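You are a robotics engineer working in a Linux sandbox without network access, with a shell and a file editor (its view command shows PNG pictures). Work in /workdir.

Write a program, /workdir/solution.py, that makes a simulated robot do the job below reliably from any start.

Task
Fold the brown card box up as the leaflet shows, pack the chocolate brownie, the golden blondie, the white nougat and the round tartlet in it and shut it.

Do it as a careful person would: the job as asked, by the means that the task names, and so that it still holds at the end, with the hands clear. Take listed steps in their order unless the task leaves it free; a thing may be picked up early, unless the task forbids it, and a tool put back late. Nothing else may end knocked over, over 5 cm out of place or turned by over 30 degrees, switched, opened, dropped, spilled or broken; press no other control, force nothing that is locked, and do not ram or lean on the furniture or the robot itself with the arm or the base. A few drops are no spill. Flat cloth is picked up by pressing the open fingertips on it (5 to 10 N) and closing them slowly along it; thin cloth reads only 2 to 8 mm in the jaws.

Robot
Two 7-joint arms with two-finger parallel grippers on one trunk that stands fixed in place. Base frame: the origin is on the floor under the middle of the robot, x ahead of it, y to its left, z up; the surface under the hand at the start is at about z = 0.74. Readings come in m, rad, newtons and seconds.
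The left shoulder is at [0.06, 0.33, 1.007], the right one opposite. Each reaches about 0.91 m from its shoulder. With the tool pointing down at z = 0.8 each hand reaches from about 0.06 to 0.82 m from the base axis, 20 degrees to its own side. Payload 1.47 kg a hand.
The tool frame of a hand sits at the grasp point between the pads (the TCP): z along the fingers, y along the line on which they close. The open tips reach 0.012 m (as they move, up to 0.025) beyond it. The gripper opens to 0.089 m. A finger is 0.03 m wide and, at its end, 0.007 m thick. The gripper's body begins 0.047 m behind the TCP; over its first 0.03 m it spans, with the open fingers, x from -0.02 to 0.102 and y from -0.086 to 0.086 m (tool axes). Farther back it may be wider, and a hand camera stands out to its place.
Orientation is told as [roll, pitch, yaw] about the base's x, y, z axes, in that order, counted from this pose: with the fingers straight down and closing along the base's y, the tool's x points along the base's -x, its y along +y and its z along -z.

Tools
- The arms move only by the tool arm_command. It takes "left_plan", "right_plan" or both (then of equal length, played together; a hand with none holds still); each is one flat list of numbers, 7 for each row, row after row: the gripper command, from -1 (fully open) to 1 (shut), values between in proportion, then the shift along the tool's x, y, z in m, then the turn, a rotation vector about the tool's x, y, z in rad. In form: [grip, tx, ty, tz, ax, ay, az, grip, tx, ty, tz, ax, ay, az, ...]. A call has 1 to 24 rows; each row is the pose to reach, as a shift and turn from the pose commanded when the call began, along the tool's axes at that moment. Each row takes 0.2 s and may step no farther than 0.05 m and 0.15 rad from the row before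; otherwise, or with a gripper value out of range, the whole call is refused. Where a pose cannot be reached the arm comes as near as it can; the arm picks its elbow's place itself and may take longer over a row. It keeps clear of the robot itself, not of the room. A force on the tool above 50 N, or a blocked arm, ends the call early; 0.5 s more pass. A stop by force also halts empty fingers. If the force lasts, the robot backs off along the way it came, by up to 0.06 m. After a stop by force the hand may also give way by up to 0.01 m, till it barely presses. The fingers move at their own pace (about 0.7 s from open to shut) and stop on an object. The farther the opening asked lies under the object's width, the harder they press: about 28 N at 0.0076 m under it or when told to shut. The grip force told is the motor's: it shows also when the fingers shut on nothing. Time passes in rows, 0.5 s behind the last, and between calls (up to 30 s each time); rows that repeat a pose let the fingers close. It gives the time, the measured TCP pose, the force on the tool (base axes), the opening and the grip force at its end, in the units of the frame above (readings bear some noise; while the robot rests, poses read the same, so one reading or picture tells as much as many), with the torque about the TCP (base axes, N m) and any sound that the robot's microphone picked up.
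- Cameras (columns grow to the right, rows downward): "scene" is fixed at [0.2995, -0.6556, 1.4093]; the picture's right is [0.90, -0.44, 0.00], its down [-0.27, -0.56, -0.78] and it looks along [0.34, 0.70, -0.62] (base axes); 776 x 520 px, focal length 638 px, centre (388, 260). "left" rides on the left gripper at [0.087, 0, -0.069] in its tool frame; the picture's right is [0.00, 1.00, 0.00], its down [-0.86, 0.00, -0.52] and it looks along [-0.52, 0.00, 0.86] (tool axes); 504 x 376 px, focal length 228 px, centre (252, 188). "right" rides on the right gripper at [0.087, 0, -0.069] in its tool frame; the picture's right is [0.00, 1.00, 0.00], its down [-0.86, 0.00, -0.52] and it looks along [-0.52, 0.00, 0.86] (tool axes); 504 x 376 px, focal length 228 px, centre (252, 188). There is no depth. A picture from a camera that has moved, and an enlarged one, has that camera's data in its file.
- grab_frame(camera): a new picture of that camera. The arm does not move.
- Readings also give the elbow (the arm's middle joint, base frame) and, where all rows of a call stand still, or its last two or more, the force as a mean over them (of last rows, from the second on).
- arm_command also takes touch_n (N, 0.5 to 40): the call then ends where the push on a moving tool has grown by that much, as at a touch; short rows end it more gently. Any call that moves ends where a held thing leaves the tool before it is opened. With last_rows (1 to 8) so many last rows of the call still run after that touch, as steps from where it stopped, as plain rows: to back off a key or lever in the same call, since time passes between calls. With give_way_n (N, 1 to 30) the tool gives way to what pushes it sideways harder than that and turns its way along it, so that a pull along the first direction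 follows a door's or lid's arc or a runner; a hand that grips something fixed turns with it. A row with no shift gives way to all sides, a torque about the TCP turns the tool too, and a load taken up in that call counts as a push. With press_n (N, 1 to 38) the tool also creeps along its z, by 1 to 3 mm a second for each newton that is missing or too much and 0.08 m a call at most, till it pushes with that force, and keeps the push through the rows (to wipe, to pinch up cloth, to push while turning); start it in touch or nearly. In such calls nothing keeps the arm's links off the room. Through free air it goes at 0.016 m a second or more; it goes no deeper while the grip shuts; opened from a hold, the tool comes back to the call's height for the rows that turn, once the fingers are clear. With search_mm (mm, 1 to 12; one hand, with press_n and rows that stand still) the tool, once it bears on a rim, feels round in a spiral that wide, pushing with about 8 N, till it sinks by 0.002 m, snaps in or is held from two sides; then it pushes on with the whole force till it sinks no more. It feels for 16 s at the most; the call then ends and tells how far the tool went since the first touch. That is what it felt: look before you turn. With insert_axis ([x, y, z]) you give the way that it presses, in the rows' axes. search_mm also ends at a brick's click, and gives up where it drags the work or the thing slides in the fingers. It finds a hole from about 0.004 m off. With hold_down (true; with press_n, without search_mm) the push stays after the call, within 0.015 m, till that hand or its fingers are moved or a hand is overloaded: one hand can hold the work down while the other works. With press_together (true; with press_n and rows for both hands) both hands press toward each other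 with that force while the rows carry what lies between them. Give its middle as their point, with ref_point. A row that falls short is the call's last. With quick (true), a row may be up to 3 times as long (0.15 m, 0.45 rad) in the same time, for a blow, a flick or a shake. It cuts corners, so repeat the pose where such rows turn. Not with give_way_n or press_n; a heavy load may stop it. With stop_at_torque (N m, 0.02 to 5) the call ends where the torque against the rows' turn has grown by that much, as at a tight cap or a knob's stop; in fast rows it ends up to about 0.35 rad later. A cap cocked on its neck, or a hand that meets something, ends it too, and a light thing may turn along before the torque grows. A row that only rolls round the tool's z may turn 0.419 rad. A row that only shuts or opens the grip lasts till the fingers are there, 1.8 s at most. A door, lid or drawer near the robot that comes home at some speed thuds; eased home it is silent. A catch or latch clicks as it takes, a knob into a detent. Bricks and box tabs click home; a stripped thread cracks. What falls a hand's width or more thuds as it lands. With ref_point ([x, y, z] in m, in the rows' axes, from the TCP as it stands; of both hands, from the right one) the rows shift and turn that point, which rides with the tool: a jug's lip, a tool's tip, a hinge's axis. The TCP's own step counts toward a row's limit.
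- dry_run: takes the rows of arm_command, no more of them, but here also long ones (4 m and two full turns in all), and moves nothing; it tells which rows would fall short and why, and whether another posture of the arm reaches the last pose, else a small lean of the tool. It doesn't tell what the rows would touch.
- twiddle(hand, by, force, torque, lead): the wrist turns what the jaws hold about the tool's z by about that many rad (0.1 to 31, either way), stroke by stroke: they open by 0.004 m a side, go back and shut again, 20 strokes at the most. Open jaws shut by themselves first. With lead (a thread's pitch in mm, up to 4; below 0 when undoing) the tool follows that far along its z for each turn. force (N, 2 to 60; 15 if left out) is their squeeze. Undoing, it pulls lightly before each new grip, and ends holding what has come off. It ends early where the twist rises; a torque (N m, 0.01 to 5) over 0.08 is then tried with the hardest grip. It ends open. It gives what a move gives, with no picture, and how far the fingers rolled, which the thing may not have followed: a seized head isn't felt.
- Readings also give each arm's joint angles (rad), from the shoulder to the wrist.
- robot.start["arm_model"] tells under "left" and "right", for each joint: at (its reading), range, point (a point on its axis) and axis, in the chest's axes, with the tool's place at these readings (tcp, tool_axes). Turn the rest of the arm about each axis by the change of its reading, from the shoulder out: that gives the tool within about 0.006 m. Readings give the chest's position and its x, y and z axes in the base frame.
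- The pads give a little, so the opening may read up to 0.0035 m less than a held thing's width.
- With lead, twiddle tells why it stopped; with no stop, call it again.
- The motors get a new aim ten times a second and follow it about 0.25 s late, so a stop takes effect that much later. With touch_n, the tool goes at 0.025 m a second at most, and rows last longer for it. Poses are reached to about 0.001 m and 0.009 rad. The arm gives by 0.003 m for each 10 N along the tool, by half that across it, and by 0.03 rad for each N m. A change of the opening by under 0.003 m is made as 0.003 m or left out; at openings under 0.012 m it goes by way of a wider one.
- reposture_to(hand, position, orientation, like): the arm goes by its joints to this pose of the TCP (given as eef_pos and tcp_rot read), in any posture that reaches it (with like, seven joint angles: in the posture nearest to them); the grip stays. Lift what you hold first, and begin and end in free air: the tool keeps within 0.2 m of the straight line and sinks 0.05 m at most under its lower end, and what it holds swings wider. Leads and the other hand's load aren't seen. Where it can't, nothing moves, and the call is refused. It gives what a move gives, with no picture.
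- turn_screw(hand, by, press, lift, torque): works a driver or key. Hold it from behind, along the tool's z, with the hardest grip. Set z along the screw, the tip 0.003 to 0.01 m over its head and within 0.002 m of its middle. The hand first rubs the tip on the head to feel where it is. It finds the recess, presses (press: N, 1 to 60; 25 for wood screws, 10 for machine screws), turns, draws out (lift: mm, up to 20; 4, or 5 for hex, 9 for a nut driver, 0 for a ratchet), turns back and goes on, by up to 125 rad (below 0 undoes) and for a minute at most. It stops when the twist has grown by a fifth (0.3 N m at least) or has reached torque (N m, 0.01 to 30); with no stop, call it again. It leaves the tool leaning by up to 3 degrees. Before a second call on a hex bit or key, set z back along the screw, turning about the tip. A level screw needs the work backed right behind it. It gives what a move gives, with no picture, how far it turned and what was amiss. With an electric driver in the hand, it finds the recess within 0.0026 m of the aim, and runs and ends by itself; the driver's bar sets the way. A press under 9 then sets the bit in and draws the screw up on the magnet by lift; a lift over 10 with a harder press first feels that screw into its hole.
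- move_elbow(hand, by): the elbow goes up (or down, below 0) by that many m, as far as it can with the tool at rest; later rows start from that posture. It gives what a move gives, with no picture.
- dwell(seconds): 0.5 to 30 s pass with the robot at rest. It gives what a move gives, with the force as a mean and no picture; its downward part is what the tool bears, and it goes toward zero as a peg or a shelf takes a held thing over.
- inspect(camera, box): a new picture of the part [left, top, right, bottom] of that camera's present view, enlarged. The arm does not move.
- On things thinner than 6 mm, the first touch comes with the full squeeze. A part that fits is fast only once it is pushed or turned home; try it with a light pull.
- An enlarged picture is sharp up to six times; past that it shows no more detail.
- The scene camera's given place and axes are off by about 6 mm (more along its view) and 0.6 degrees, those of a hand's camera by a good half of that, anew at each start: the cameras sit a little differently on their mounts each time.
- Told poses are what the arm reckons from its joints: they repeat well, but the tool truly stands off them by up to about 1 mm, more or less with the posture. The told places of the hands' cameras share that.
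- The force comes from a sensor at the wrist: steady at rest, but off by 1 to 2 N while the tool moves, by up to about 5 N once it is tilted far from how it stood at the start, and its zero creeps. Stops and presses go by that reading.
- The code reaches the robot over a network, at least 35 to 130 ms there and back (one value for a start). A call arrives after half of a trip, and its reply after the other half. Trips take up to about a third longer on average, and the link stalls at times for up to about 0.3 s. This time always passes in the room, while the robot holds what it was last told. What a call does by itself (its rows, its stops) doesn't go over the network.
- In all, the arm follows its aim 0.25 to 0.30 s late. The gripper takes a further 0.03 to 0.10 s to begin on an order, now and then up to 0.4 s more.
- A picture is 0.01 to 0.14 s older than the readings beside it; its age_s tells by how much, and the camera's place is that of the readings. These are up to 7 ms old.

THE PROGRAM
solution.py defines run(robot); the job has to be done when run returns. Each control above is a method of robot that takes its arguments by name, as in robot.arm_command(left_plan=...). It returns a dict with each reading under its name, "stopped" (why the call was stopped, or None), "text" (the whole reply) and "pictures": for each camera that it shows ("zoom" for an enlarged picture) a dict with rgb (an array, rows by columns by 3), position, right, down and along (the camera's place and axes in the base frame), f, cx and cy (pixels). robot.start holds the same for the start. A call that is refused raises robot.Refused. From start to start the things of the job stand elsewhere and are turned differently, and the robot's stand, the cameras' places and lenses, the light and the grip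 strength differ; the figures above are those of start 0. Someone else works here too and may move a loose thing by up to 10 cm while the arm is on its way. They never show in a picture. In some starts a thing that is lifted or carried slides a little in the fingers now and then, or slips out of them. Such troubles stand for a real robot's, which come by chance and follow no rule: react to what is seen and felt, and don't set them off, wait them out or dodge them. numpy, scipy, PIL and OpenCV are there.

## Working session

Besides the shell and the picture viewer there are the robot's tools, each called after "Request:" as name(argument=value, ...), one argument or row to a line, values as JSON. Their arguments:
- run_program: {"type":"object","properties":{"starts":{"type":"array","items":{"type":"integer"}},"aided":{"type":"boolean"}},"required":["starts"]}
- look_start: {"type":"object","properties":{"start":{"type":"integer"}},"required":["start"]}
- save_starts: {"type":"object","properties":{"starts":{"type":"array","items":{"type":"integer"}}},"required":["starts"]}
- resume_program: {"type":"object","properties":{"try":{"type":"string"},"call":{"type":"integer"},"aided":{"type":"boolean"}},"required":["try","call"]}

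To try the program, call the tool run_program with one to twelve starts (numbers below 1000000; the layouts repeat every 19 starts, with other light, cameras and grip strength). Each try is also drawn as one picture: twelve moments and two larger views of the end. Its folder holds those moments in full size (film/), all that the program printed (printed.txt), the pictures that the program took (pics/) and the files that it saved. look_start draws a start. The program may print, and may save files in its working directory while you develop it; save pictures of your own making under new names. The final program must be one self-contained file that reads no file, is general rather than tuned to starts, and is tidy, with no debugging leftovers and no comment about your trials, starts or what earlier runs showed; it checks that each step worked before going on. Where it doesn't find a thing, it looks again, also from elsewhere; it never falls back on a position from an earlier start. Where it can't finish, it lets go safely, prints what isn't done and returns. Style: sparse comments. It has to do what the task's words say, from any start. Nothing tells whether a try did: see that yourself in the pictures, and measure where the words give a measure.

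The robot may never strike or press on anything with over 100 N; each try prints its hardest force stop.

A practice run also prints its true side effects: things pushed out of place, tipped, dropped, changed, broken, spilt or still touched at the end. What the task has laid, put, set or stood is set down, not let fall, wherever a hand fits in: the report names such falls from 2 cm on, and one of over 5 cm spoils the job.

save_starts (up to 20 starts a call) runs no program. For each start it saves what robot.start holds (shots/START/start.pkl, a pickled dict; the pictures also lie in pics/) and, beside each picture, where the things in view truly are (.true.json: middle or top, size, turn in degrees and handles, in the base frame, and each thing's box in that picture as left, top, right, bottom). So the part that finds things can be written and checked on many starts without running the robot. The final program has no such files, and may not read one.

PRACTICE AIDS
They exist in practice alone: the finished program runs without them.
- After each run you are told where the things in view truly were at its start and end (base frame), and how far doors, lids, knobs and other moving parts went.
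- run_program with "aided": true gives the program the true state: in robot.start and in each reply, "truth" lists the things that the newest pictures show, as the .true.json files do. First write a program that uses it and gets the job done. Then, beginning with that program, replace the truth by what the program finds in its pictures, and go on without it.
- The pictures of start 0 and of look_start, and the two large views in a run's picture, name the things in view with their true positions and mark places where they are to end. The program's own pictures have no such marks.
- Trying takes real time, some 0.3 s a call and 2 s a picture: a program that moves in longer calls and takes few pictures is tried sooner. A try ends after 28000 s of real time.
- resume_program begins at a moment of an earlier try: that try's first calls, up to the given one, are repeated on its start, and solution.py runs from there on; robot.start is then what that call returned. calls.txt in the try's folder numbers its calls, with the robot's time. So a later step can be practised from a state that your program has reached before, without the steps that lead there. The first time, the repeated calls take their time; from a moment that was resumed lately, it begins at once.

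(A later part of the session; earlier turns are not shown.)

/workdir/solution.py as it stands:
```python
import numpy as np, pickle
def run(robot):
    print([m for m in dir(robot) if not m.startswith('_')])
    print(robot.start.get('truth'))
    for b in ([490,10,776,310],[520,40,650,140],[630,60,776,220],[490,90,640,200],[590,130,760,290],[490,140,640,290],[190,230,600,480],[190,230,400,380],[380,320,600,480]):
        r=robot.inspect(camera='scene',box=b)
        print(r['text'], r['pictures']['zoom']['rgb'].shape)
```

View /workdir/runs/002_start16/pics/001_zoom.png

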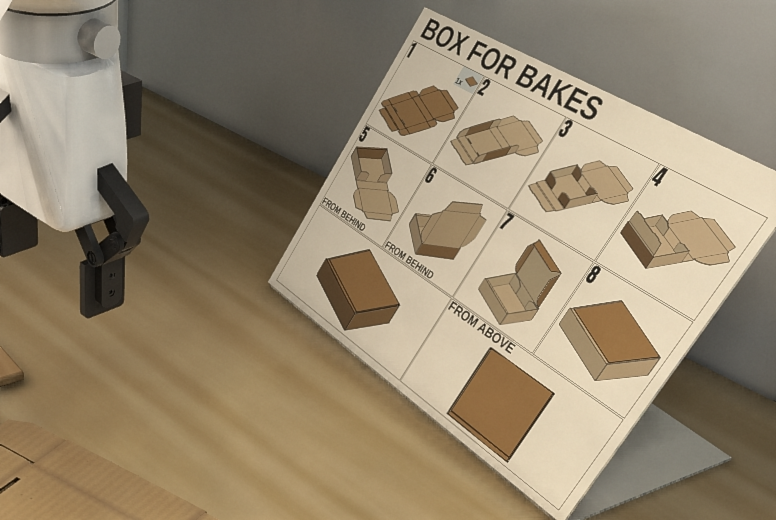

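View /workdir/runs/002_start16/pics/002_zoom.png

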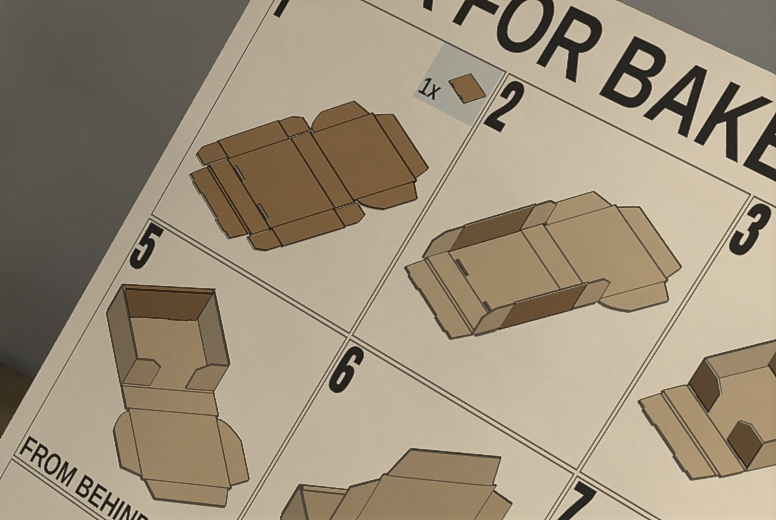

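View /workdir/runs/002_start16/pics/003_zoom.png

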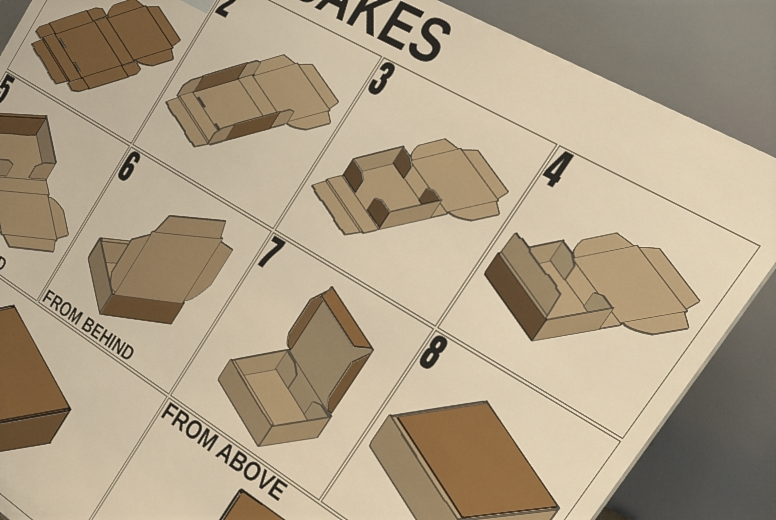

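View /workdir/runs/002_start16/pics/004_zoom.png

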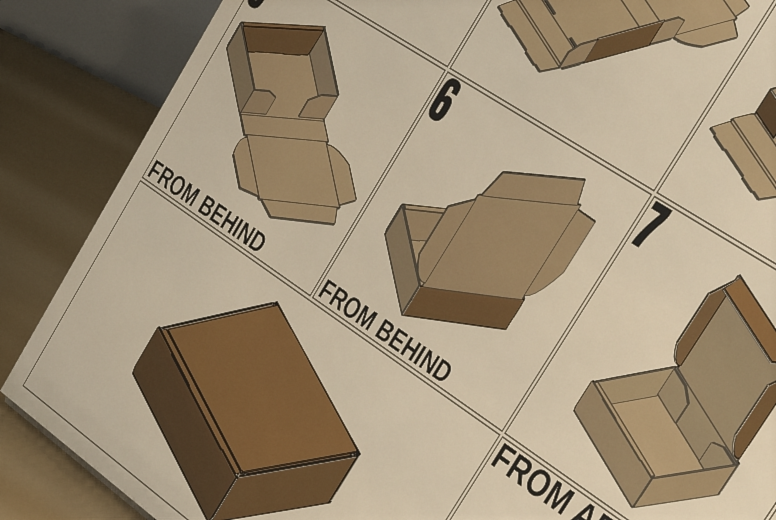

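View /workdir/runs/002_start16/pics/005_zoom.png

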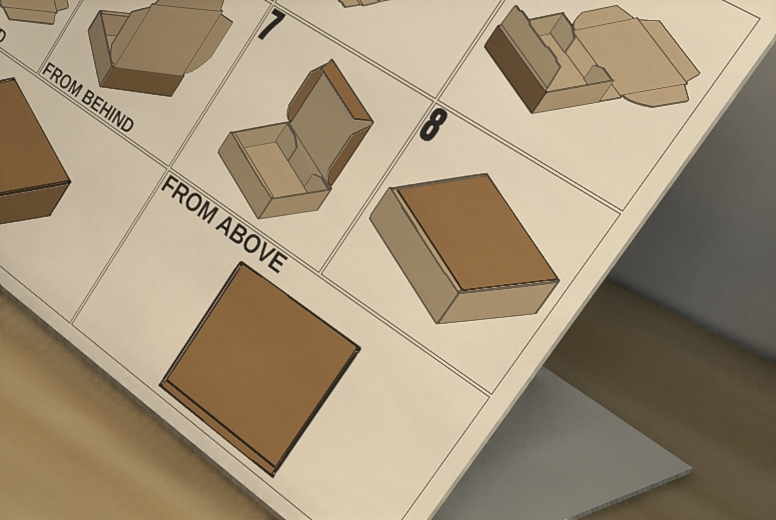

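View /workdir/runs/002_start16/pics/007_zoom.png

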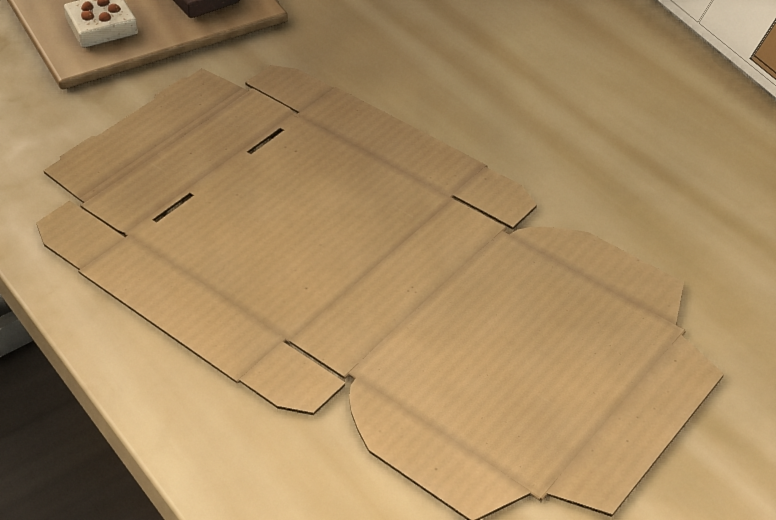

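```bash
cd /workdir; mkdir -p dev; cat > dev/lib0.py <<'E'
import math
import numpy as np
import cv2
from scipy.spatial.transform import Rotation as Rot

DOWN = np.diag([-1.0, 1.0, -1.0])
OPEN = 0.0888
np.set_printoptions(precision=4, suppress=True, linewidth=200)

def rot(axis, deg):
    a = np.array({'x': (1, 0, 0), 'y': (0, 1, 0), 'z': (0, 0, 1)}[axis] if isinstance(axis, str) else axis, float)
    return Rot.from_rotvec(a / np.linalg.norm(a) * math.radians(deg)).as_matrix()

def V(*a):
    return np.array(a, float)

def grip_of(width):
    return float(np.clip(1 - 2 * width / OPEN, -1, 1))

class Rig:
    def __init__(self, robot):
        self.robot = robot
        self.last = robot.start
        self.cmd = {}
        self.n = 0
        for h in ('left', 'right'):
            self.cmd[h] = [*self.pose(h), self.last[h + '_grip_width']]
            if self.cmd[h][2] < 0.002: self.cmd[h][2] = 0.0

    def pose(self, h):
        return np.array(self.last[h + '_eef_pos']), Rot.from_euler('xyz', self.last[h + '_tcp_rot']).as_matrix() @ DOWN

    def force(self, h):
        return np.array(self.last[h + '_ft_force'])

    def sync(self, h):
        self.cmd[h][:2] = self.pose(h)

    def rows(self, h, way, step, turn):
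        p, R, w = self.cmd[h]
        out = []
        for q, S, v in way:
            q = p if q is None else q
            S = R if S is None else S
            v = w if v is None else v
            rv = Rot.from_matrix(R.T @ S).as_rotvec()
            n = max(1, math.ceil(np.linalg.norm(q - p) / step - 1e-6), math.ceil(np.linalg.norm(rv) / turn - 1e-6))
            for k in range(1, n + 1):
                out.append((p + (q - p) * k / n, R @ Rot.from_rotvec(rv * k / n).as_matrix(), w + (v - w) * k / n))
            p, R, w = q, S, v
        return out

    def flat(self, h, rows):
        p, R, _ = self.cmd[h]
        return [float(x) for q, S, w in rows for x in (grip_of(w), *(R.T @ (q - p)), *Rot.from_matrix(R.T @ S).as_rotvec())]

    def go(self, left=None, right=None, step=0.04, turn=0.14, **kw):
        plans = {h: self.rows(h, w, step, turn) for h, w in (('left', left), ('right', right)) if w}
        n = max(map(len, plans.values()))
        for r in plans.values():
            r += [r[-1]] * (n - len(r))
        for i in range(0, n, 24):
            self.last = self.robot.arm_command(**{h + '_plan': self.flat(h, r[i:i + 24]) for h, r in plans.items()}, **kw)
            self.n += 1
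            for h, r in plans.items():
                self.cmd[h] = list(r[i:i + 24][-1])
            if self.last['stopped']:
                for h in plans:
                    self.sync(h)
                return self.last['stopped']
        return None

    def to(self, h, p=None, R=None, w=None, **kw):
        return self.go(**{h: [(p, R, w)]}, **kw)

    def say(self, tag=''):
        s = f"[{self.n}] {tag} t={self.last['clock']:.0f}"
        for h in ('left', 'right'):
            p, R = self.pose(h)
            s += f" | {h[0]} p{p} e{np.round((p - self.cmd[h][0]) * 1000, 1)} F{np.round(self.force(h), 1)} w{self.last[h + '_grip_width'] * 1000:.1f}"
        print(s, self.last['stopped'] or '')

def truth(r):
    return {t['name'].replace('brown card box ', ''): t for t in r.get('truth', [])}
E
cat > dev/mk.sh <<'E'
#!/bin/bash
cd /workdir; cat "$@" > solution.py; python3 -m py_compile solution.py
E
chmod +x dev/mk.sh
cat > dev/e1.py <<'E'

def run(robot):
    g = Rig(robot)
    T = truth(robot.start)
    c = np.array(T['brown card box']['centre'])
    R = rot('y', 31.1) @ DOWN
    cam = R @ V(0.087, 0, -0.069)
    g.to('right', V(c[0] - 0.04, c[1], 0.74 + 0.22) - cam, R)
    g.say()
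    print(g.last['text'])
    print(list(g.last['pictures']), [k for k in g.last])
    print(truth(g.last).keys())
    for b in ([0, 0, 252, 188], [252, 0, 504, 188], [0, 150, 252, 338], [252, 150, 504, 338]):
        robot.inspect(camera='right', box=b)
    g.to('right', V(c[0] + 0.12, c[1], 0.74 + 0.25) - rot('y', 10) @ DOWN @ V(0.087, 0, -0.069), rot('y', 10) @ DOWN)
    g.say()
    for b in ([0, 0, 252, 188], [252, 0, 504, 188], [0, 150, 252, 338], [252, 150, 504, 338]):
        robot.inspect(camera='right', box=b)
    print(truth(g.last))
    g.to('right', V(0.45, -0.42, 0.80), DOWN, 0.0)
    g.to('right', V(0.45, -0.42, 0.80), DOWN, 0.0)
    g.say()
    g.to('right', V(0.45, -0.42, 0.74), step=0.004, touch_n=2)
    g.say()
    print(g.last['text'])
    for w in (0.02, 0.04, 0.06, 0.0888):
        g.to('right', V(0.45, -0.42, 0.78))
        g.to('right', w=w)
        g.say()
        g.to('right', V(0.45, -0.42, 0.74), step=0.002, touch_n=2)
        g.say()
E
dev/mk.sh dev/lib0.py dev/e1.py
```

```text
(no output)
```

Request:
run_program(
  starts=[0],
  aided=true,
)

```text
start 0: the program ran to its end; ended at 31 s after 25 calls; force stops 0; side effects: none; picture: runs/003_start0/film.png
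truly, at the start (base frame, m): brown card box middle [0.552, -0.172, 0.741], turned -98.0 degrees; chocolate brownie middle [0.665, 0.176, 0.76], turned 151.0 degrees; brown card box inside top [0.553, -0.172, 0.743], turned -98.0 degrees; golden blondie middle [0.589, 0.224, 0.76], turned 141.0 degrees; white nougat middle [0.617, 0.1, 0.76], turned 144.0 degrees; round tartlet middle [0.541, 0.148, 0.76], turned 147.0 degrees; square board middle [0.603, 0.162, 0.745], turned 147.0 degrees; brown card box inner wall middle [0.403, -0.151, 0.741], turned to 0.0 degrees (shut 90.0, open 0.0); brown card box wall top middle [0.428, -0.154, 0.741], turned to -0.0 degrees (shut 90.0, open 0.0); brown card box left front ear middle [0.466, -0.05, 0.741], turned to -0.0 degrees (shut 90.0, open 0.0); brown card box front wall middle [0.453, -0.158, 0.741], turned to -0.0 degrees (shut 90.0, open 0.0); brown card box right front ear middle [0.436, -0.266, 0.741], turned to -0.0 degrees (shut 90.0, open 0.0); brown card box left side middle [0.567, -0.063, 0.741], turned to 0.0 degrees (shut 90.0, open 0.0); brown card box right side middle [0.537, -0.28, 0.741], turned to 0.0 degrees (shut 90.0, open 0.0); brown card box left back ear middle [0.664, -0.077, 0.741], turned to 0.0 degrees (shut 90.0, open 0.0); brown card box back wall middle [0.65, -0.185, 0.741], turned to -0.0 degrees (shut 90.0, open 0.0)
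truly, at the end (base frame, m): brown card box middle [0.552, -0.172, 0.741], turned -98.0 degrees; chocolate brownie middle [0.665, 0.176, 0.76], turned 151.0 degrees; brown card box inside top [0.553, -0.172, 0.743], turned -98.0 degrees; golden blondie middle [0.589, 0.224, 0.76], turned 141.0 degrees; white nougat middle [0.617, 0.1, 0.76], turned 144.0 degrees; round tartlet middle [0.541, 0.148, 0.76], turned 147.0 degrees; brown card box right side middle [0.537, -0.28, 0.741], turned to 0.0 degrees (shut 90.0, open 0.0); brown card box front wall middle [0.453, -0.158, 0.741], turned to -0.0 degrees (shut 90.0, open 0.0); brown card box wall top middle [0.428, -0.154, 0.741], turned to -0.0 degrees (shut 90.0, open 0.0); brown card box inner wall middle [0.403, -0.151, 0.741], turned to 0.0 degrees (shut 90.0, open 0.0); square board middle [0.603, 0.162, 0.745], turned 147.0 degrees; brown card box back wall middle [0.65, -0.185, 0.741], turned to -0.0 degrees (shut 90.0, open 0.0); brown card box right lid wing middle [0.733, -0.296, 0.741], turned to 0.0 degrees (shut 90.0, open 0.0); brown card box lid middle [0.743, -0.198, 0.741], turned to 0.0 degrees (shut 90.0, open 0.0); brown card box left front ear middle [0.466, -0.05, 0.741], turned to -0.0 degrees (shut 90.0, open 0.0); brown card box left side middle [0.567, -0.063, 0.741], turned to 0.0 degrees (shut 90.0, open 0.0)
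truly, parts that move: brown card box inner wall turns from 90 (shut) to 0 (open) degrees: 0 at the start, 0 to 0 on the way, 0 at the end; brown card box wall top turns from 90 (shut) to 0 (open) degrees: -0 at the start, -0 to -0 on the way, -0 at the end; brown card box left front ear turns from 90 (shut) to 0 (open) degrees: -0 at the start, -0 to -0 on the way, -0 at the end; brown card box front wall turns from 90 (shut) to 0 (open) degrees: -0 at the start, -0 to -0 on the way, -0 at the end; brown card box right front ear turns from 90 (shut) to 0 (open) degrees: -0 at the start, -0 to -0 on the way, -0 at the end; brown card box left side turns from 90 (shut) to 0 (open) degrees: 0 at the start, 0 to 0 on the way, 0 at the end; brown card box right side turns from 90 (shut) to 0 (open) degrees: 0 at the start, 0 to 0 on the way, 0 at the end; brown card box left back ear turns from 90 (shut) to 0 (open) degrees: 0 at the start, 0 to 0 on the way, 0 at the end
23, -2.538]
left_elbow: [0.1081, 0.4501, 1.2751]
right_eef_pos: [0.3579, -0.4207, 0.7663]
right_tcp_rot: [0.0, 0.136, 0.0]
right_ft_force: [-0.6, -0.8, 1.3]
right_moment: [0.05, -0.01, -0.01]
right_grip_width: 0.0
right_grip_force: 20.5
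right_joint angles: [-1.869, 0.525, 1.487, 2.642, -0.852, 0.803, -2.789]
right_elbow: [0.0659, -0.49, 1.2578]
right joints allow a turn about the tool's z of: [6.283, -0.349]
chest position: [-0.0001, -0.0, 1.0069]
chest axes: [[1.0, 0.0, 0.0], [0.0, 1.0, 0.0], [0.0, 0.0, 1.0]]
stopped in row 15 (right hand): the force on the tool changed by as much as was asked; the commanded pose now lies on the row's line, as far along as the tool got
[7]  t=15 | l p[0.4783 0.2378 1.0112] e[ 0.  -0.1  0. ] F[-0.1 -0.5  0.4] w88.8 | r p[ 0.45   -0.42    0.7793] e[ 0.   0.  -0.7] F[-0.6 -0.3 -0.2] w19.9 
[8]  t=17 | l p[0.4784 0.2379 1.0112] e[0.1 0.  0. ] F[-0.3 -0.4  0.7] w88.8 | r p[ 0.4501 -0.419   0.7672] e[0. 0. 0.] F[-0.5  0.2  0. ] w19.9 stopped in row 8 (right hand): the force on the tool changed by as much as was asked; the commanded pose now lies on the row's line, as far along as the tool got
[10]  t=19 | l p[0.4783 0.2379 1.0112] e[0. 0. 0.] F[-0.2 -0.4  0.7] w88.8 | r p[ 0.4497 -0.4204  0.7796] e[-0.3 -0.4 -0.4] F[-0.4 -0.2 -0.5] w40.0 
[11]  t=22 | l p[0.4783 0.2379 1.0112] e[0. 0. 0.] F[-0.4 -0.5  0.5] w88.8 | r p[ 0.4502 -0.4199  0.766 ] e[0. 0. 0.] F[-0.5 -0.6  0.2] w40.0 stopped in row 9 (right hand): the force on the tool changed by as much as was asked; the commanded pose now lies on the row's line, as far along as the tool got
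[13]  t=23 | l p[0.4783 0.2379 1.0112] e[0. 0. 0.] F[-0.1 -0.2  0.4] w88.8 | r p[ 0.4496 -0.4205  0.7797] e[-0.4 -0.5 -0.3] F[-0.5 -0.1  0. ] w59.9 
[14]  t=26 | l p[0.4783 0.2379 1.0112] e[0. 0. 0.] F[-0.3 -0.1  0.4] w88.8 | r p[ 0.4501 -0.4213  0.763 ] e[0. 0. 0.] F[-0.1  0.2  0.1] w59.9 stopped in row 10 (right hand): the force on the tool changed by as much as was asked; the commanded pose now lies on the row's line, as far along as the tool got
[16]  t=28 | l p[0.4783 0.2379 1.0112] e[0. 0. 0.] F[-0.2 -0.2  0.3] w88.8 | r p[ 0.4495 -0.4197  0.7797] e[-0.5  0.3 -0.3] F[ 0.  -0.9 -0.5] w88.8 
[17]  t=31 | l p[0.4783 0.2379 1.0112] e[0. 0. 0.] F[-0.2 -0.1  0.2] w88.8 | r p[ 0.4498 -0.4189  0.7544] e[0. 0. 0.] F[-0.5 -0.6 -0.5] w88.8 stopped in row 15 (right hand): the force on the tool changed by as much as was asked; the commanded pose now lies on the row's line, as far along as the tool got
```

```bash
cd /workdir; head -60 runs/003_start0/printed.txt | cut -c1-2500; ls runs/003_start0/pics | grep png | tr '\n' ' '
```

```text
[1]  t=2 | l p[0.4782 0.2379 1.0112] e[-0.1  0.   0. ] F[-0.2 -0.3  0.3] w88.8 | r p[ 0.5514 -0.1713  0.8564] e[0.5 0.7 0.4] F[-0.7 -0.3  0.6] w88.8 
clock: 2.4
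left_eef_pos: [0.4782, 0.2379, 1.0112]
left_tcp_rot: [0.002, -0.002, 0.0]
left_ft_force: [-0.2, -0.3, 0.3]
left_moment: [0.06, -0.03, 0.0]
left_grip_width: 0.0888
left_grip_force: 0.0
left_joint angles: [1.574, -0.497, -1.143, 2.066, -0.466, 1.323, -2.538]
left_elbow: [0.1081, 0.4512, 1.2749]
right_eef_pos: [0.5514, -0.1713, 0.8564]
right_tcp_rot: [0.002, 0.544, 0.003]
right_ft_force: [-0.7, -0.3, 0.6]
right_moment: [0.05, -0.15, -0.02]
right_grip_width: 0.0888
right_grip_force: 0.0
right_joint angles: [0.438, 0.744, -0.279, 1.309, 0.281, 1.658, -3.021]
right_elbow: [0.2789, -0.2431, 1.1879]
right joints allow a turn about the tool's z of: [6.283, 0.0]
chest position: [-0.0002, -0.0, 1.0069]
chest axes: [[1.0, 0.0, 0.0001], [0.0, 1.0, 0.0], [-0.0001, 0.0, 1.0]]
[] ['stopped', 'text', 'clock', 'left_eef_pos', 'left_tcp_rot', 'left_ft_force', 'left_moment', 'left_grip_width', 'left_grip_force', 'left_joint angles', 'left_elbow', 'right_eef_pos', 'right_tcp_rot', 'right_ft_force', 'right_moment', 'right_grip_width', 'right_grip_force', 'right_joint angles', 'right_elbow', "right joints allow a turn about the tool's z of", 'chest position', 'chest axes', 'truth', 'pictures']
dict_keys(['brown card box', 'chocolate brownie', 'inside', 'golden blondie', 'white nougat', 'round tartlet', 'front wall', 'back wall', 'left side', 'right side', 'wall top', 'left back ear', 'right back ear', 'left front ear', 'right front ear', 'inner wall'])
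[2]  t=4 | l p[0.4784 0.2378 1.0112] e[ 0.1 -0.1  0. ] F[ 0.3 -0.4  0.1] w88.8 | r p[ 0.6736 -0.1726  0.8881] e[-72.1  -0.6 -18.8] F[-0.6 -0.4  0.2] w88.8 
{'brown card box': {'name': 'brown card box', 'centre': [0.552, -0.172, 0.741], 'size': [0.173, 0.153, 0.003], 'yaw': -98.0, 'tilt': 0, 'foot_top_z': [0.74, 0.743]}, 'chocolate brownie': {'name': 'chocolate brownie', 'centre': [0.665, 0.176, 0.76], 'size': [0.048, 0.048, 0.02], 'yaw': 151.0, 'tilt': 0, 'foot_top_z': [0.75, 0.77]}, 'inside': {'name': 'brown card box inside', 'top': [0.553, -0.172, 0.743], 'size': [0.146, 0.116], 'yaw': -98.0}, 'golden blondie': {'name': 'golden blondie', 'centre': [0.589, 0.224, 0.76], 'size': [0.048, 0.048, 0.02], 'yaw': 141.0, 'tilt': 0, 'foot_top_z': [0.75, 0.77]}, 'white nougat': {'name': 'white nougat', 'centre': [0.617, 0.1, 0.76], 'size': [0.048, 0.048, 0.02], 'yaw': 144.0, 'tilt': 0, 'foot_top_z': [0.75, 0.77]}, 'round tartlet': {'name': 'round tartlet', 'centre': [0.541, 0.148, 0.76], 'size': [0.052, 0.052, 0.02], 'yaw': 147.0, 'tilt': 0, 'foot_top_z': [0.75, 0.77]}, 'back wall': {'name': 'brown card box back wall', 'centre': [0.65, -0.185, 0.741], 'moves': 'turns', 'axis': [-0.14, -0.99, 0.0], 'pivot': [0.628, -0.182, 0.741], 'now': -0.0, 'shut_open': [90.0, 0.0]}, 'lid': {'name': 'brown card box lid', 'centre': [0.743, -0.198, 0.741], 'moves': 'turns', 'axis': [-0.14, -0.99, 0.0], 'pivot': [0.672, -0.188, 0.741], 'now': 0.0, 'shut_open': [90.0, 0.0]}, 'left back ear': {'name': 'brown card box left back ear', 'centre': [0.664, -0.077, 0.741], 'handles': [[0.682, -0.089, 0.741]], 'moves': 'turns', 'axis': [-0.14, -0.99, 0.0], 'pivot': [0.639, -0.073, 0.741], 'now': 0.0, 'shut_open': [90.0, 0.0]}, 'left lid wing': {'name': 'brown card box left lid wing', 'centre': [0.76, -0.1,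 0.741], 'handles': [[0.771, -0.09, 0.741]], 'moves': 'turns', 'axis': [0.99, -0.14, 0.0], 'pivot': [0.755, -0.117, 0.741], 'now': 0.0, 'shut_open': [90.0, 0.0]}, 'right back ear': {'name': 'brown card box right back ear', 'centre': [0.635, -0.293, 0.741], 'handles': [[0.654, -0.291, 0.741]], 'moves': 'turns', 'axis': [-0.14, -0.99, 0.0], 'pivot': [0.609, -0.29, 0.741], 'now': 0.0, 'shut_open': [90.0, 0.0]}, 'right lid wing': {'name': 'brown card box right lid wing', 'centre': [0.733, -0.296, 0.741], 'handles': [[0.741, -0.31, 0.741]], 'moves': 'turns', 'axis': [-0.99, 0.14, 0.0], 'pivot': [0.732, -0.279, 0.741], 'now': 0.0, 'shut_open': [90.0, 0.0]}, 'left side': {'name': 'brown card box left side', 'centre': [0.567, -0.063, 0.741], 'moves': 'turns', 'axis': [0.99, -0.14, 0.0], 'pivot': [0.564, -0.086, 0.741], 'now': 0.0, 'shut_open': [90.0, 0
[4]  t=9 | l p[0.4783 0.238  1.0112] e[0.  0.1 0. ] F[-0.2  0.3  0.2] w88.8 | r p[ 0.3657 -0.4199  0.8216] e[-84.3   0.1  21.6] F[-0.1 -0.1  0.1] w0.0 
[5]  t=13 | l p[0.4783 0.2379 1.0112] e[0. 0. 0.] F[0.  0.3 0.5] w88.8 | r p[ 0.3579 -0.4207  0.7663] e[0. 0. 0.] F[-0.6 -0.8  1.3] w0.0 stopped in row 15 (right hand): the force on the tool changed by as much as was asked; the commanded pose now lies on the row's line, as far along as the tool got
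clock: 12.8
left_eef_pos: [0.4783, 0.2379, 1.0112]
left_tcp_rot: [0.002, -0.002, 0.0]
left_ft_force: [0.0, 0.3, 0.5]
left_moment: [-0.04, 0.0, 0.0]
left_grip_width: 0.0888
left_grip_force: 0.0
left_joint angles: [1.576, -0.496, -1.145, 2.066, -0.466, 1.323, -2.538]
left_elbow: [0.1081, 0.4501, 1.2751]
right_eef_pos: [0.3579, -0.4207, 0.7663]
right_tcp_rot: [0.0, 0.136, 0.0]
right_ft_force: [-0.6, -0.8, 1.3]
right_moment: [0.05, -0.01, -0.01]
right_grip_width: 0.0
right_grip_force: 20.5
right_joint angles: [-1.869, 0.525, 1.487, 2.642, -0.852, 0.803, -2.789]
right_elbow: [0.0659, -0.49, 1.2578]
right joints allow a turn about the tool's z of: [6.283, -0.349]
chest position: [-0.0001, -0.0, 1.0069]
chest axes: [[1.0, 0.0, 0.0], [0.0, 1.0, 0.0], [0.0, 0.0, 1.0]]
stopped in row 15 (right hand): the force on the tool changed by as much as was asked; the commanded pose now lies on the row's line, as far along as the tool got
[7]  t=15 | l p[0.4783 0.2378 1.0112] e[ 0.  -0.1  0. ] F[-0.1 -0.5  0.4] w88.8 | r p[ 0.45   -0.42    0.7793] e[ 0.   0.  -0.7] F[-0.6 -0.3 -0.2] w19.9 
[8]  t=17 | l p[0.4784 0.2379 1.0112] e[0.1 0.  0. ] F[-0.3 -0.4  0.7] w88.8 | r p[ 0.4501 -0.419   0.7672] e[0. 0. 0.] F[-0.5  0.2  0. ] w19.9 stopped in row 8 (right hand): the force on the tool changed by as much as was asked; the commanded pose now lies on the row's line, as far along as the tool got
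[10]  t=19 | l p[0.4783 0.2379 1.0112] e[0. 0. 0.] F[-0.2 -0.4  0.7] w88.8 | r p[ 0.4497 -0.4204  0.7796] e[-0.3 -0.4 -0.4] F[-0.4 -0.2 -0.5] w40.0 
[11]  t=22 | l p[0.4783 0.2379 1.0112] e[0. 0. 0.] F[-0.4 -0.5  0.5] w88.8 | r p[ 0.4502 -0.4199  0.766 ] e[0. 0. 0.] F[-0.5 -0.6  0.2] w40.0 stopped in row 9 (right hand): the force on the tool changed by as much as was asked; the commanded pose now lies on the row's line, as far along as the tool got
[13]  t=23 | l p[0.4783 0.2379 1.0112] e[0. 0. 0.] F[-0.1 -0.2  0.4] w88.8 | r p[ 0.4496 -0.4205  0.7797] e[-0.4 -0.5 -0.3] F[-0.5 -0.1  0. ] w59.9 
[14]  t=26 | l p[0.4783 0.2379 1.0112] e[0. 0. 0.] F[-0.3 -0.1  0.4] w88.8 | r p[ 0.4501 -0.4213  0.763 ] e[0. 0. 0.] F[-0.1  0.2  0.1] w59.9 stopped in row 10 (right hand): the force on the tool changed by as much as was asked; the commanded pose now lies on the row's line, as far along as the tool got
[16]  t=28 | l p[0.4783 0.2379 1.0112] e[0. 0. 0.] F[-0.2 -0.2  0.3] w88.8 | r p[ 0.4495 -0.4197  0.7797] e[-0.5  0.3 -0.3] F[ 0.  -0.9 -0.5] w88.8 
[17]  t=31 | l p[0.4783 0.2379 1.0112] e[0. 0. 0.] F[-0.2 -0.1  0.2] w88.8 | r p[ 0.4498 -0.4189  0.7544] e[0. 0. 0.] F[-0.5 -0.6 -0.5] w88.8 stopped in row 15 (right hand): the force on the tool changed by as much as was asked; the commanded pose now lies on the row's line, as far along as the tool got
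000_left.png 000_right.png 000_scene.png 002_zoom.png 003_zoom.png 004_zoom.png 005_zoom.png 007_zoom.png 008_zoom.png 009_zoom.png 010_zoom.png 
```

```bash
cd /workdir; cat > dev/ortho.py <<'E'
import json, numpy as np, cv2, sys, math
def load(path):
    d=json.load(open(path+'.json')); d={k:np.array(v) if isinstance(v,list) else v for k,v in d.items()}
    d['rgb']=cv2.imread(path+'.png')[:,:,::-1]; return d
def proj(c,P):
    d=P-c['position']; z=d@c['along']
    return c['cx']+c['f']*(d@c['right'])/z, c['cy']+c['f']*(d@c['down'])/z
def ortho(c,o,yaw,x0,x1,y0,y1,res,z=0.743):
    xs=np.arange(x0,x1,res)+res/2; ys=np.arange(y1,y0,-res)-res/2
    X,Y=np.meshgrid(xs,ys); a=math.radians(yaw)
    P=np.stack([o[0]+X*math.cos(a)-Y*math.sin(a),o[1]+X*math.sin(a)+Y*math.cos(a),np.full_like(X,z)],-1)
    u,v=proj(c,P)
    im=cv2.remap(np.ascontiguousarray(c['rgb']),(u-0.5).astype('f4'),(v-0.5).astype('f4'),cv2.INTER_CUBIC)
    h,w=c['rgb'].shape[:2]
    return im,(u>1)&(u<w-1)&(v>1)&(v<h-1)
E
python3 -c "
import sys; sys.path.insert(0,'dev')
from ortho import *
res=0.0004
acc=None
for n in ['007','008','009','010','002','003','004','005']:
    c=load(f'runs/003_start0/pics/{n}_zoom')
    im,m=ortho(c,(0.552,-0.172),-98,-0.16,0.16,-0.2,0.34,res)
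    if acc is None: acc=im.copy()
    if n<'006': m[:600]=False
    acc[m]=im[m]
acc=np.ascontiguousarray(np.rot90(acc,-1)[:,:,::-1])
cv2.imwrite('view/o.png',acc)
print(acc.shape)
"
```

```text
(800, 1350, 3)
```

View /workdir/view/o.png

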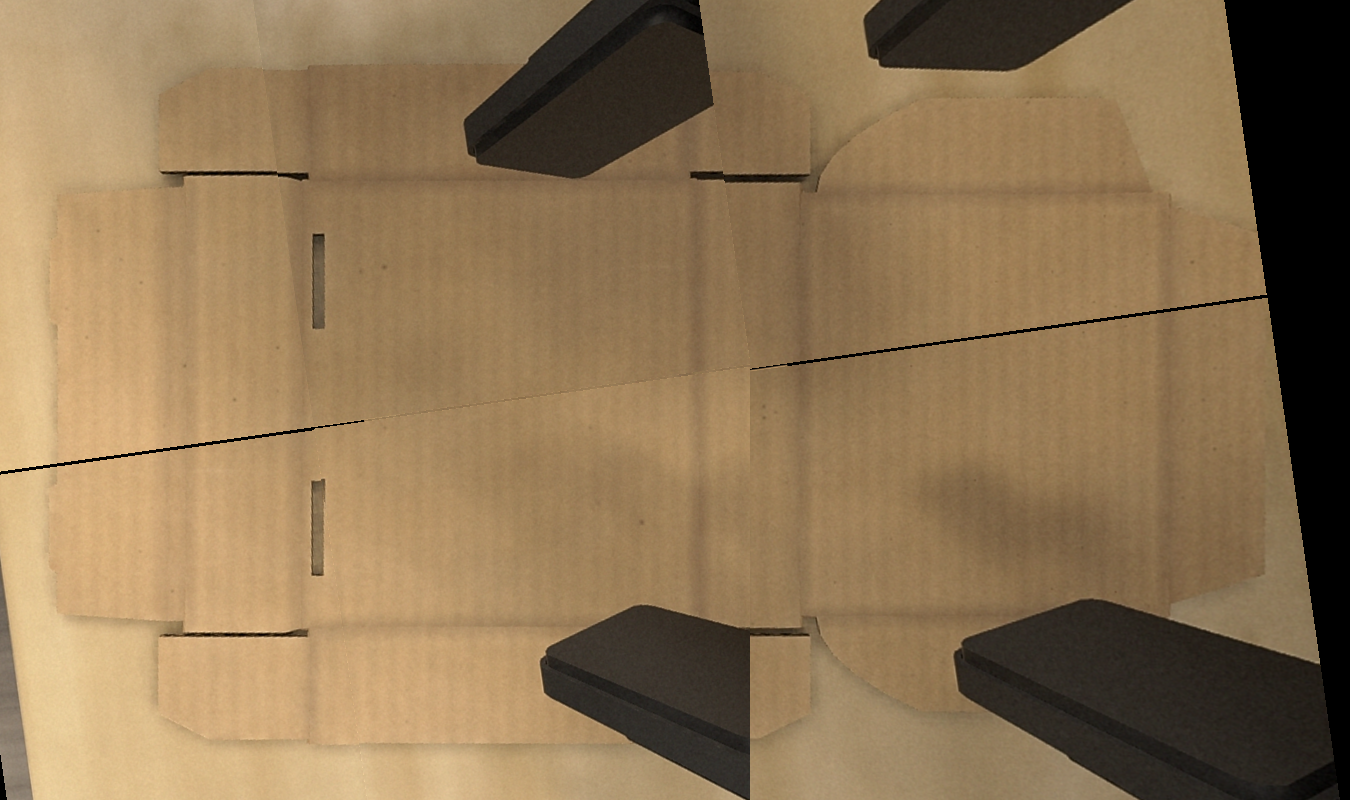

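```bash
cd /workdir; cat > dev/e2.py <<'E'

def run(robot):
    import pickle
    g = Rig(robot)
    cam = robot.start['pictures']['scene']
    p = V(0.50, -0.25, 0.97)
    d = p - cam['position']; d /= np.linalg.norm(d)
    out = []
    def shot(tag):
        q, R = g.pose('right')
        e = q - R[:, 2] * 0.07 - cam['position']
        u = cam['cx'] + cam['f'] * (e @ cam['right']) / (e @ cam['along']); v = cam['cy'] + cam['f'] * (e @ cam['down']) / (e @ cam['along'])
        r = robot.inspect(camera='scene', box=[int(max(u - 200, 0)), int(max(v - 135, 0)), int(u + 200), int(v + 135)])
        out.append((tag, q, R, r['pictures']['zoom']))
        g.say(tag)
    z = V(0, 0, -1); z = z - d * (z @ d); z /= np.linalg.norm(z)
    x = d
    R = np.stack([x, np.cross(z, x), z], 1)
    g.to('right', p, DOWN @ rot('z', 100))
    g.to('right', p, R)
    for w in (0.0888, 0.05, 0.0):
        g.to('right', w=w); g.to('right', w=w)
        shot(f'x{w}')
    R = R @ rot('z', -90)
    g.to('right', p, R)
    shot('y')
    pickle.dump(out, open('grip.pkl', 'wb'))
E
dev/mk.sh dev/lib0.py dev/e2.py
```

```text
(no output)
```

Request:
run_program(
  starts=[0],
)

```text
start 0: the program ran to its end; ended at 14 s after 13 calls; force stops 0; side effects: none; picture: runs/004_start0/film.png
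truly, at the start (base frame, m): brown card box middle [0.552, -0.172, 0.741], turned -98.0 degrees; chocolate brownie middle [0.665, 0.176, 0.76], turned 151.0 degrees; brown card box inside top [0.553, -0.172, 0.743], turned -98.0 degrees; golden blondie middle [0.589, 0.224, 0.76], turned 141.0 degrees; white nougat middle [0.617, 0.1, 0.76], turned 144.0 degrees; round tartlet middle [0.541, 0.148, 0.76], turned 147.0 degrees; square board middle [0.603, 0.162, 0.745], turned 147.0 degrees; brown card box inner wall middle [0.403, -0.151, 0.741], turned to 0.0 degrees (shut 90.0, open 0.0); brown card box wall top middle [0.428, -0.154, 0.741], turned to -0.0 degrees (shut 90.0, open 0.0); brown card box left front ear middle [0.466, -0.05, 0.741], turned to -0.0 degrees (shut 90.0, open 0.0); brown card box front wall middle [0.453, -0.158, 0.741], turned to -0.0 degrees (shut 90.0, open 0.0); brown card box right front ear middle [0.436, -0.266, 0.741], turned to -0.0 degrees (shut 90.0, open 0.0); brown card box left side middle [0.567, -0.063, 0.741], turned to 0.0 degrees (shut 90.0, open 0.0); brown card box right side middle [0.537, -0.28, 0.741], turned to 0.0 degrees (shut 90.0, open 0.0); brown card box left back ear middle [0.664, -0.077, 0.741], turned to 0.0 degrees (shut 90.0, open 0.0); brown card box back wall middle [0.65, -0.185, 0.741], turned to -0.0 degrees (shut 90.0, open 0.0)
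truly, at the end (base frame, m): brown card box middle [0.552, -0.172, 0.741], turned -98.0 degrees; chocolate brownie middle [0.665, 0.176, 0.76], turned 151.0 degrees; brown card box inside top [0.553, -0.172, 0.743], turned -98.0 degrees; golden blondie middle [0.589, 0.224, 0.76], turned 141.0 degrees; white nougat middle [0.617, 0.1, 0.76], turned 144.0 degrees; round tartlet middle [0.541, 0.148, 0.76], turned 147.0 degrees; brown card box right side middle [0.537, -0.28, 0.741], turned to 0.0 degrees (shut 90.0, open 0.0); brown card box right front ear middle [0.436, -0.266, 0.741], turned to -0.0 degrees (shut 90.0, open 0.0); brown card box front wall middle [0.453, -0.158, 0.741], turned to -0.0 degrees (shut 90.0, open 0.0); brown card box wall top middle [0.428, -0.154, 0.741], turned to -0.0 degrees (shut 90.0, open 0.0); brown card box inner wall middle [0.403, -0.151, 0.741], turned to 0.0 degrees (shut 90.0, open 0.0); brown card box right back ear middle [0.635, -0.293, 0.741], turned to 0.0 degrees (shut 90.0, open 0.0); brown card box back wall middle [0.65, -0.185, 0.741], turned to -0.0 degrees (shut 90.0, open 0.0); brown card box left side middle [0.567, -0.063, 0.741], turned to 0.0 degrees (shut 90.0, open 0.0); square board middle [0.603, 0.162, 0.745], turned 147.0 degrees; brown card box left front ear middle [0.466, -0.05, 0.741], turned to -0.0 degrees (shut 90.0, open 0.0)
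truly, parts that move: brown card box inner wall turns from 90 (shut) to 0 (open) degrees: 0 at the start, 0 to 0 on the way, 0 at the end; brown card box wall top turns from 90 (shut) to 0 (open) degrees: -0 at the start, -0 to -0 on the way, -0 at the end; brown card box left front ear turns from 90 (shut) to 0 (open) degrees: -0 at the start, -0 to -0 on the way, -0 at the end; brown card box front wall turns from 90 (shut) to 0 (open) degrees: -0 at the start, -0 to -0 on the way, -0 at the end; brown card box right front ear turns from 90 (shut) to 0 (open) degrees: -0 at the start, -0 to -0 on the way, -0 at the end; brown card box left side turns from 90 (shut) to 0 (open) degrees: 0 at the start, 0 to 0 on the way, 0 at the end; brown card box right side turns from 90 (shut) to 0 (open) degrees: 0 at the start, 0 to 0 on the way, 0 at the end; brown card box left back ear turns from 90 (shut) to 0 (open) degrees: 0 at the start, 0 to 0 on the way, 0 at the end
[4] x0.0888 t=7 | l p[0.4783 0.2379 1.0112] e[0. 0. 0.] F[-0.4 -0.5 -0.1] w88.8 | r p[ 0.5001 -0.25    0.9699] e[ 0.1  0.  -0.1] F[-0.3 -1.   0. ] w88.8 
[6] x0.05 t=9 | l p[0.4783 0.2379 1.0112] e[0. 0. 0.] F[-0.4 -0.5 -0.1] w88.8 | r p[ 0.5001 -0.25    0.9699] e[ 0.1  0.  -0.1] F[-0.2 -1.2 -0.1] w50.1 
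[8] x0.0 t=11 | l p[0.4783 0.2379 1.0112] e[0. 0. 0.] F[-0.4 -0.5 -0.1] w88.8 | r p[ 0.5001 -0.25    0.9699] e[ 0.1  0.  -0.1] F[-0.3 -1.   0. ] w0.0 
[9] y t=14 | l p[0.4783 0.2379 1.0112] e[0. 0. 0.] F[-0.1 -0.3  0.2] w88.8 | r p[ 0.4998 -0.2496  0.9702] e[-0.2  0.4  0.2] F[-0.8 -0.8 -0.6] w0.0
```

```bash
cd /workdir; ls runs/004_start0; python3 -c "
import sys; sys.path.insert(0,'dev')
from ortho import *
import pickle,glob
out=pickle.load(open(glob.glob('runs/004_start0/**/grip.pkl',recursive=True)[0],'rb'))
ims=[]
res=0.0005
for tag,q,R,c in out:
    a=np.arange(-0.11,0.11,res); b=np.arange(-0.22,0.04,res)
    A,B=np.meshgrid(a,b)
    ax=R[:,1] if tag[0]=='x' else R[:,0]
    P=q+A[...,None]*ax+B[...,None]*R[:,2]
    u,v=proj(c,P)
    im=cv2.remap(c['rgb'],(u-.5).astype('f4'),(v-.5).astype('f4'),cv2.INTER_CUBIC)
    im=(255*(im/255.)**0.6).astype('u1')
    for k in range(-10,11,2):
        x=int((k*0.01+0.11)/res); im[::4,x]=(255,0,0) if k else (0,0,255)
    for k in range(-20,4,2):
        y=int((k*0.01+0.22)/res); im[y,::4]=(255,0,0) if k else (0,0,255)
    ims.append(im)
cv2.imwrite('view/o.png',np.hstack(ims)[:,:,::-1])
"
```

```text
calls.txt
film
film.png
grip.pkl
pics
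printed.txt
solution.py
```

View /workdir/view/o.png

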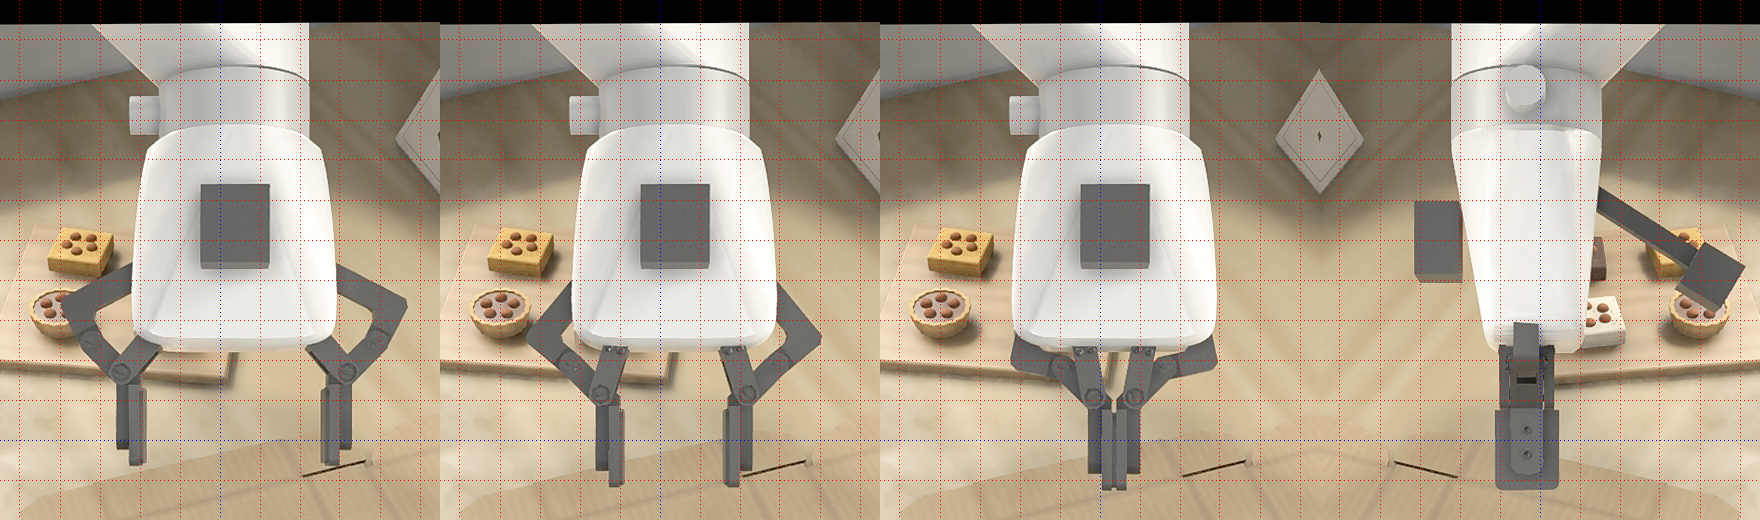

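```bash
cd /workdir; cat >> dev/lib0.py <<'E'

def tip_reach(w):
    return float(np.interp(w, [0, 0.02, 0.04, 0.05, 0.06, 0.075, 0.0888], [0.0248, 0.0252, 0.024, 0.0228, 0.021, 0.0173, 0.0124]))

class Frame:
    def __init__(self, t):
        self.R = rot('z', t['yaw']); self.o = V(t['centre'][0], t['centre'][1], 0.74)
    def p(self, *a):
        return self.o + self.R @ V(*a)

def angles(g, cam='scene'):
    r = g.robot.grab_frame(camera=cam)
    T = truth(r)
    b = T.get('brown card box', {})
    return ' '.join(f"{''.join(w[0] for w in k.split())}={v['now']:.0f}" for k, v in T.items() if 'now' in v) + f" box {b.get('centre')} {b.get('yaw')} {b.get('tilt')}"

def angles0(g):
    T = truth(g.last)
    b = T.get('brown card box', {})
    return ' '.join(f"{''.join(w[0] for w in k.split())}={v['now']:.0f}" for k, v in T.items() if 'now' in v) + f" box {b.get('centre')} {b.get('yaw')} {b.get('tilt')}"
E
cat > dev/e3.py <<'E'

def run(robot):
    g = Rig(robot)
    B = Frame(truth(robot.start)['brown card box'])
    # box frame: X right, Y back.  tool y along X
    R0 = B.R @ rot('z', 90) @ DOWN
    RL = B.R @ rot('y', -30) @ B.R.T @ R0
    def tcp(tip, R, w=0.0, side=0.0):
        return tip - R[:, 2] * tip_reach(w) - R[:, 1] * side
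    g.go(left=[(tcp(B.p(-0.02, 0, 0.03), RL), RL, 0.0)], right=[(tcp(B.p(0.145, 0, 0.10), R0), R0, 0.0)])
    g.say()
    g.to('left', tcp(B.p(-0.02, 0, -0.005), RL), step=0.003, touch_n=8)
    g.say()
    g.to('right', tcp(B.p(0.145, 0, 0.01), R0))
    g.to('right', tcp(B.p(0.145, 0, -0.005), R0), step=0.001, touch_n=2)
    g.say()
    z0 = g.pose('right')[0][2] + 0.0005
    p = tcp(B.p(0.145, 0, 0), R0); p[2] = z0
    g.to('right', p); g.say()
    g.to('right', p - B.R[:, 0] * 0.015, step=0.0007, touch_n=3)
    g.say(); print(B.R.T @ (g.pose('right')[0] - B.o), angles0(g))
    p = g.cmd['right'][0].copy()
    L = 0.045
    for a in (3, 6, 10, 15, 20, 30, 45, 60):
        q = p + B.R @ V(L * (math.cos(math.radians(a)) - 1), 0, L * math.sin(math.radians(a)))
        g.to('right', q, step=0.002); g.say(a); print(angles0(g))
    print(angles(g))
E
dev/mk.sh dev/lib0.py dev/e3.py
```

```text
(no output)
```

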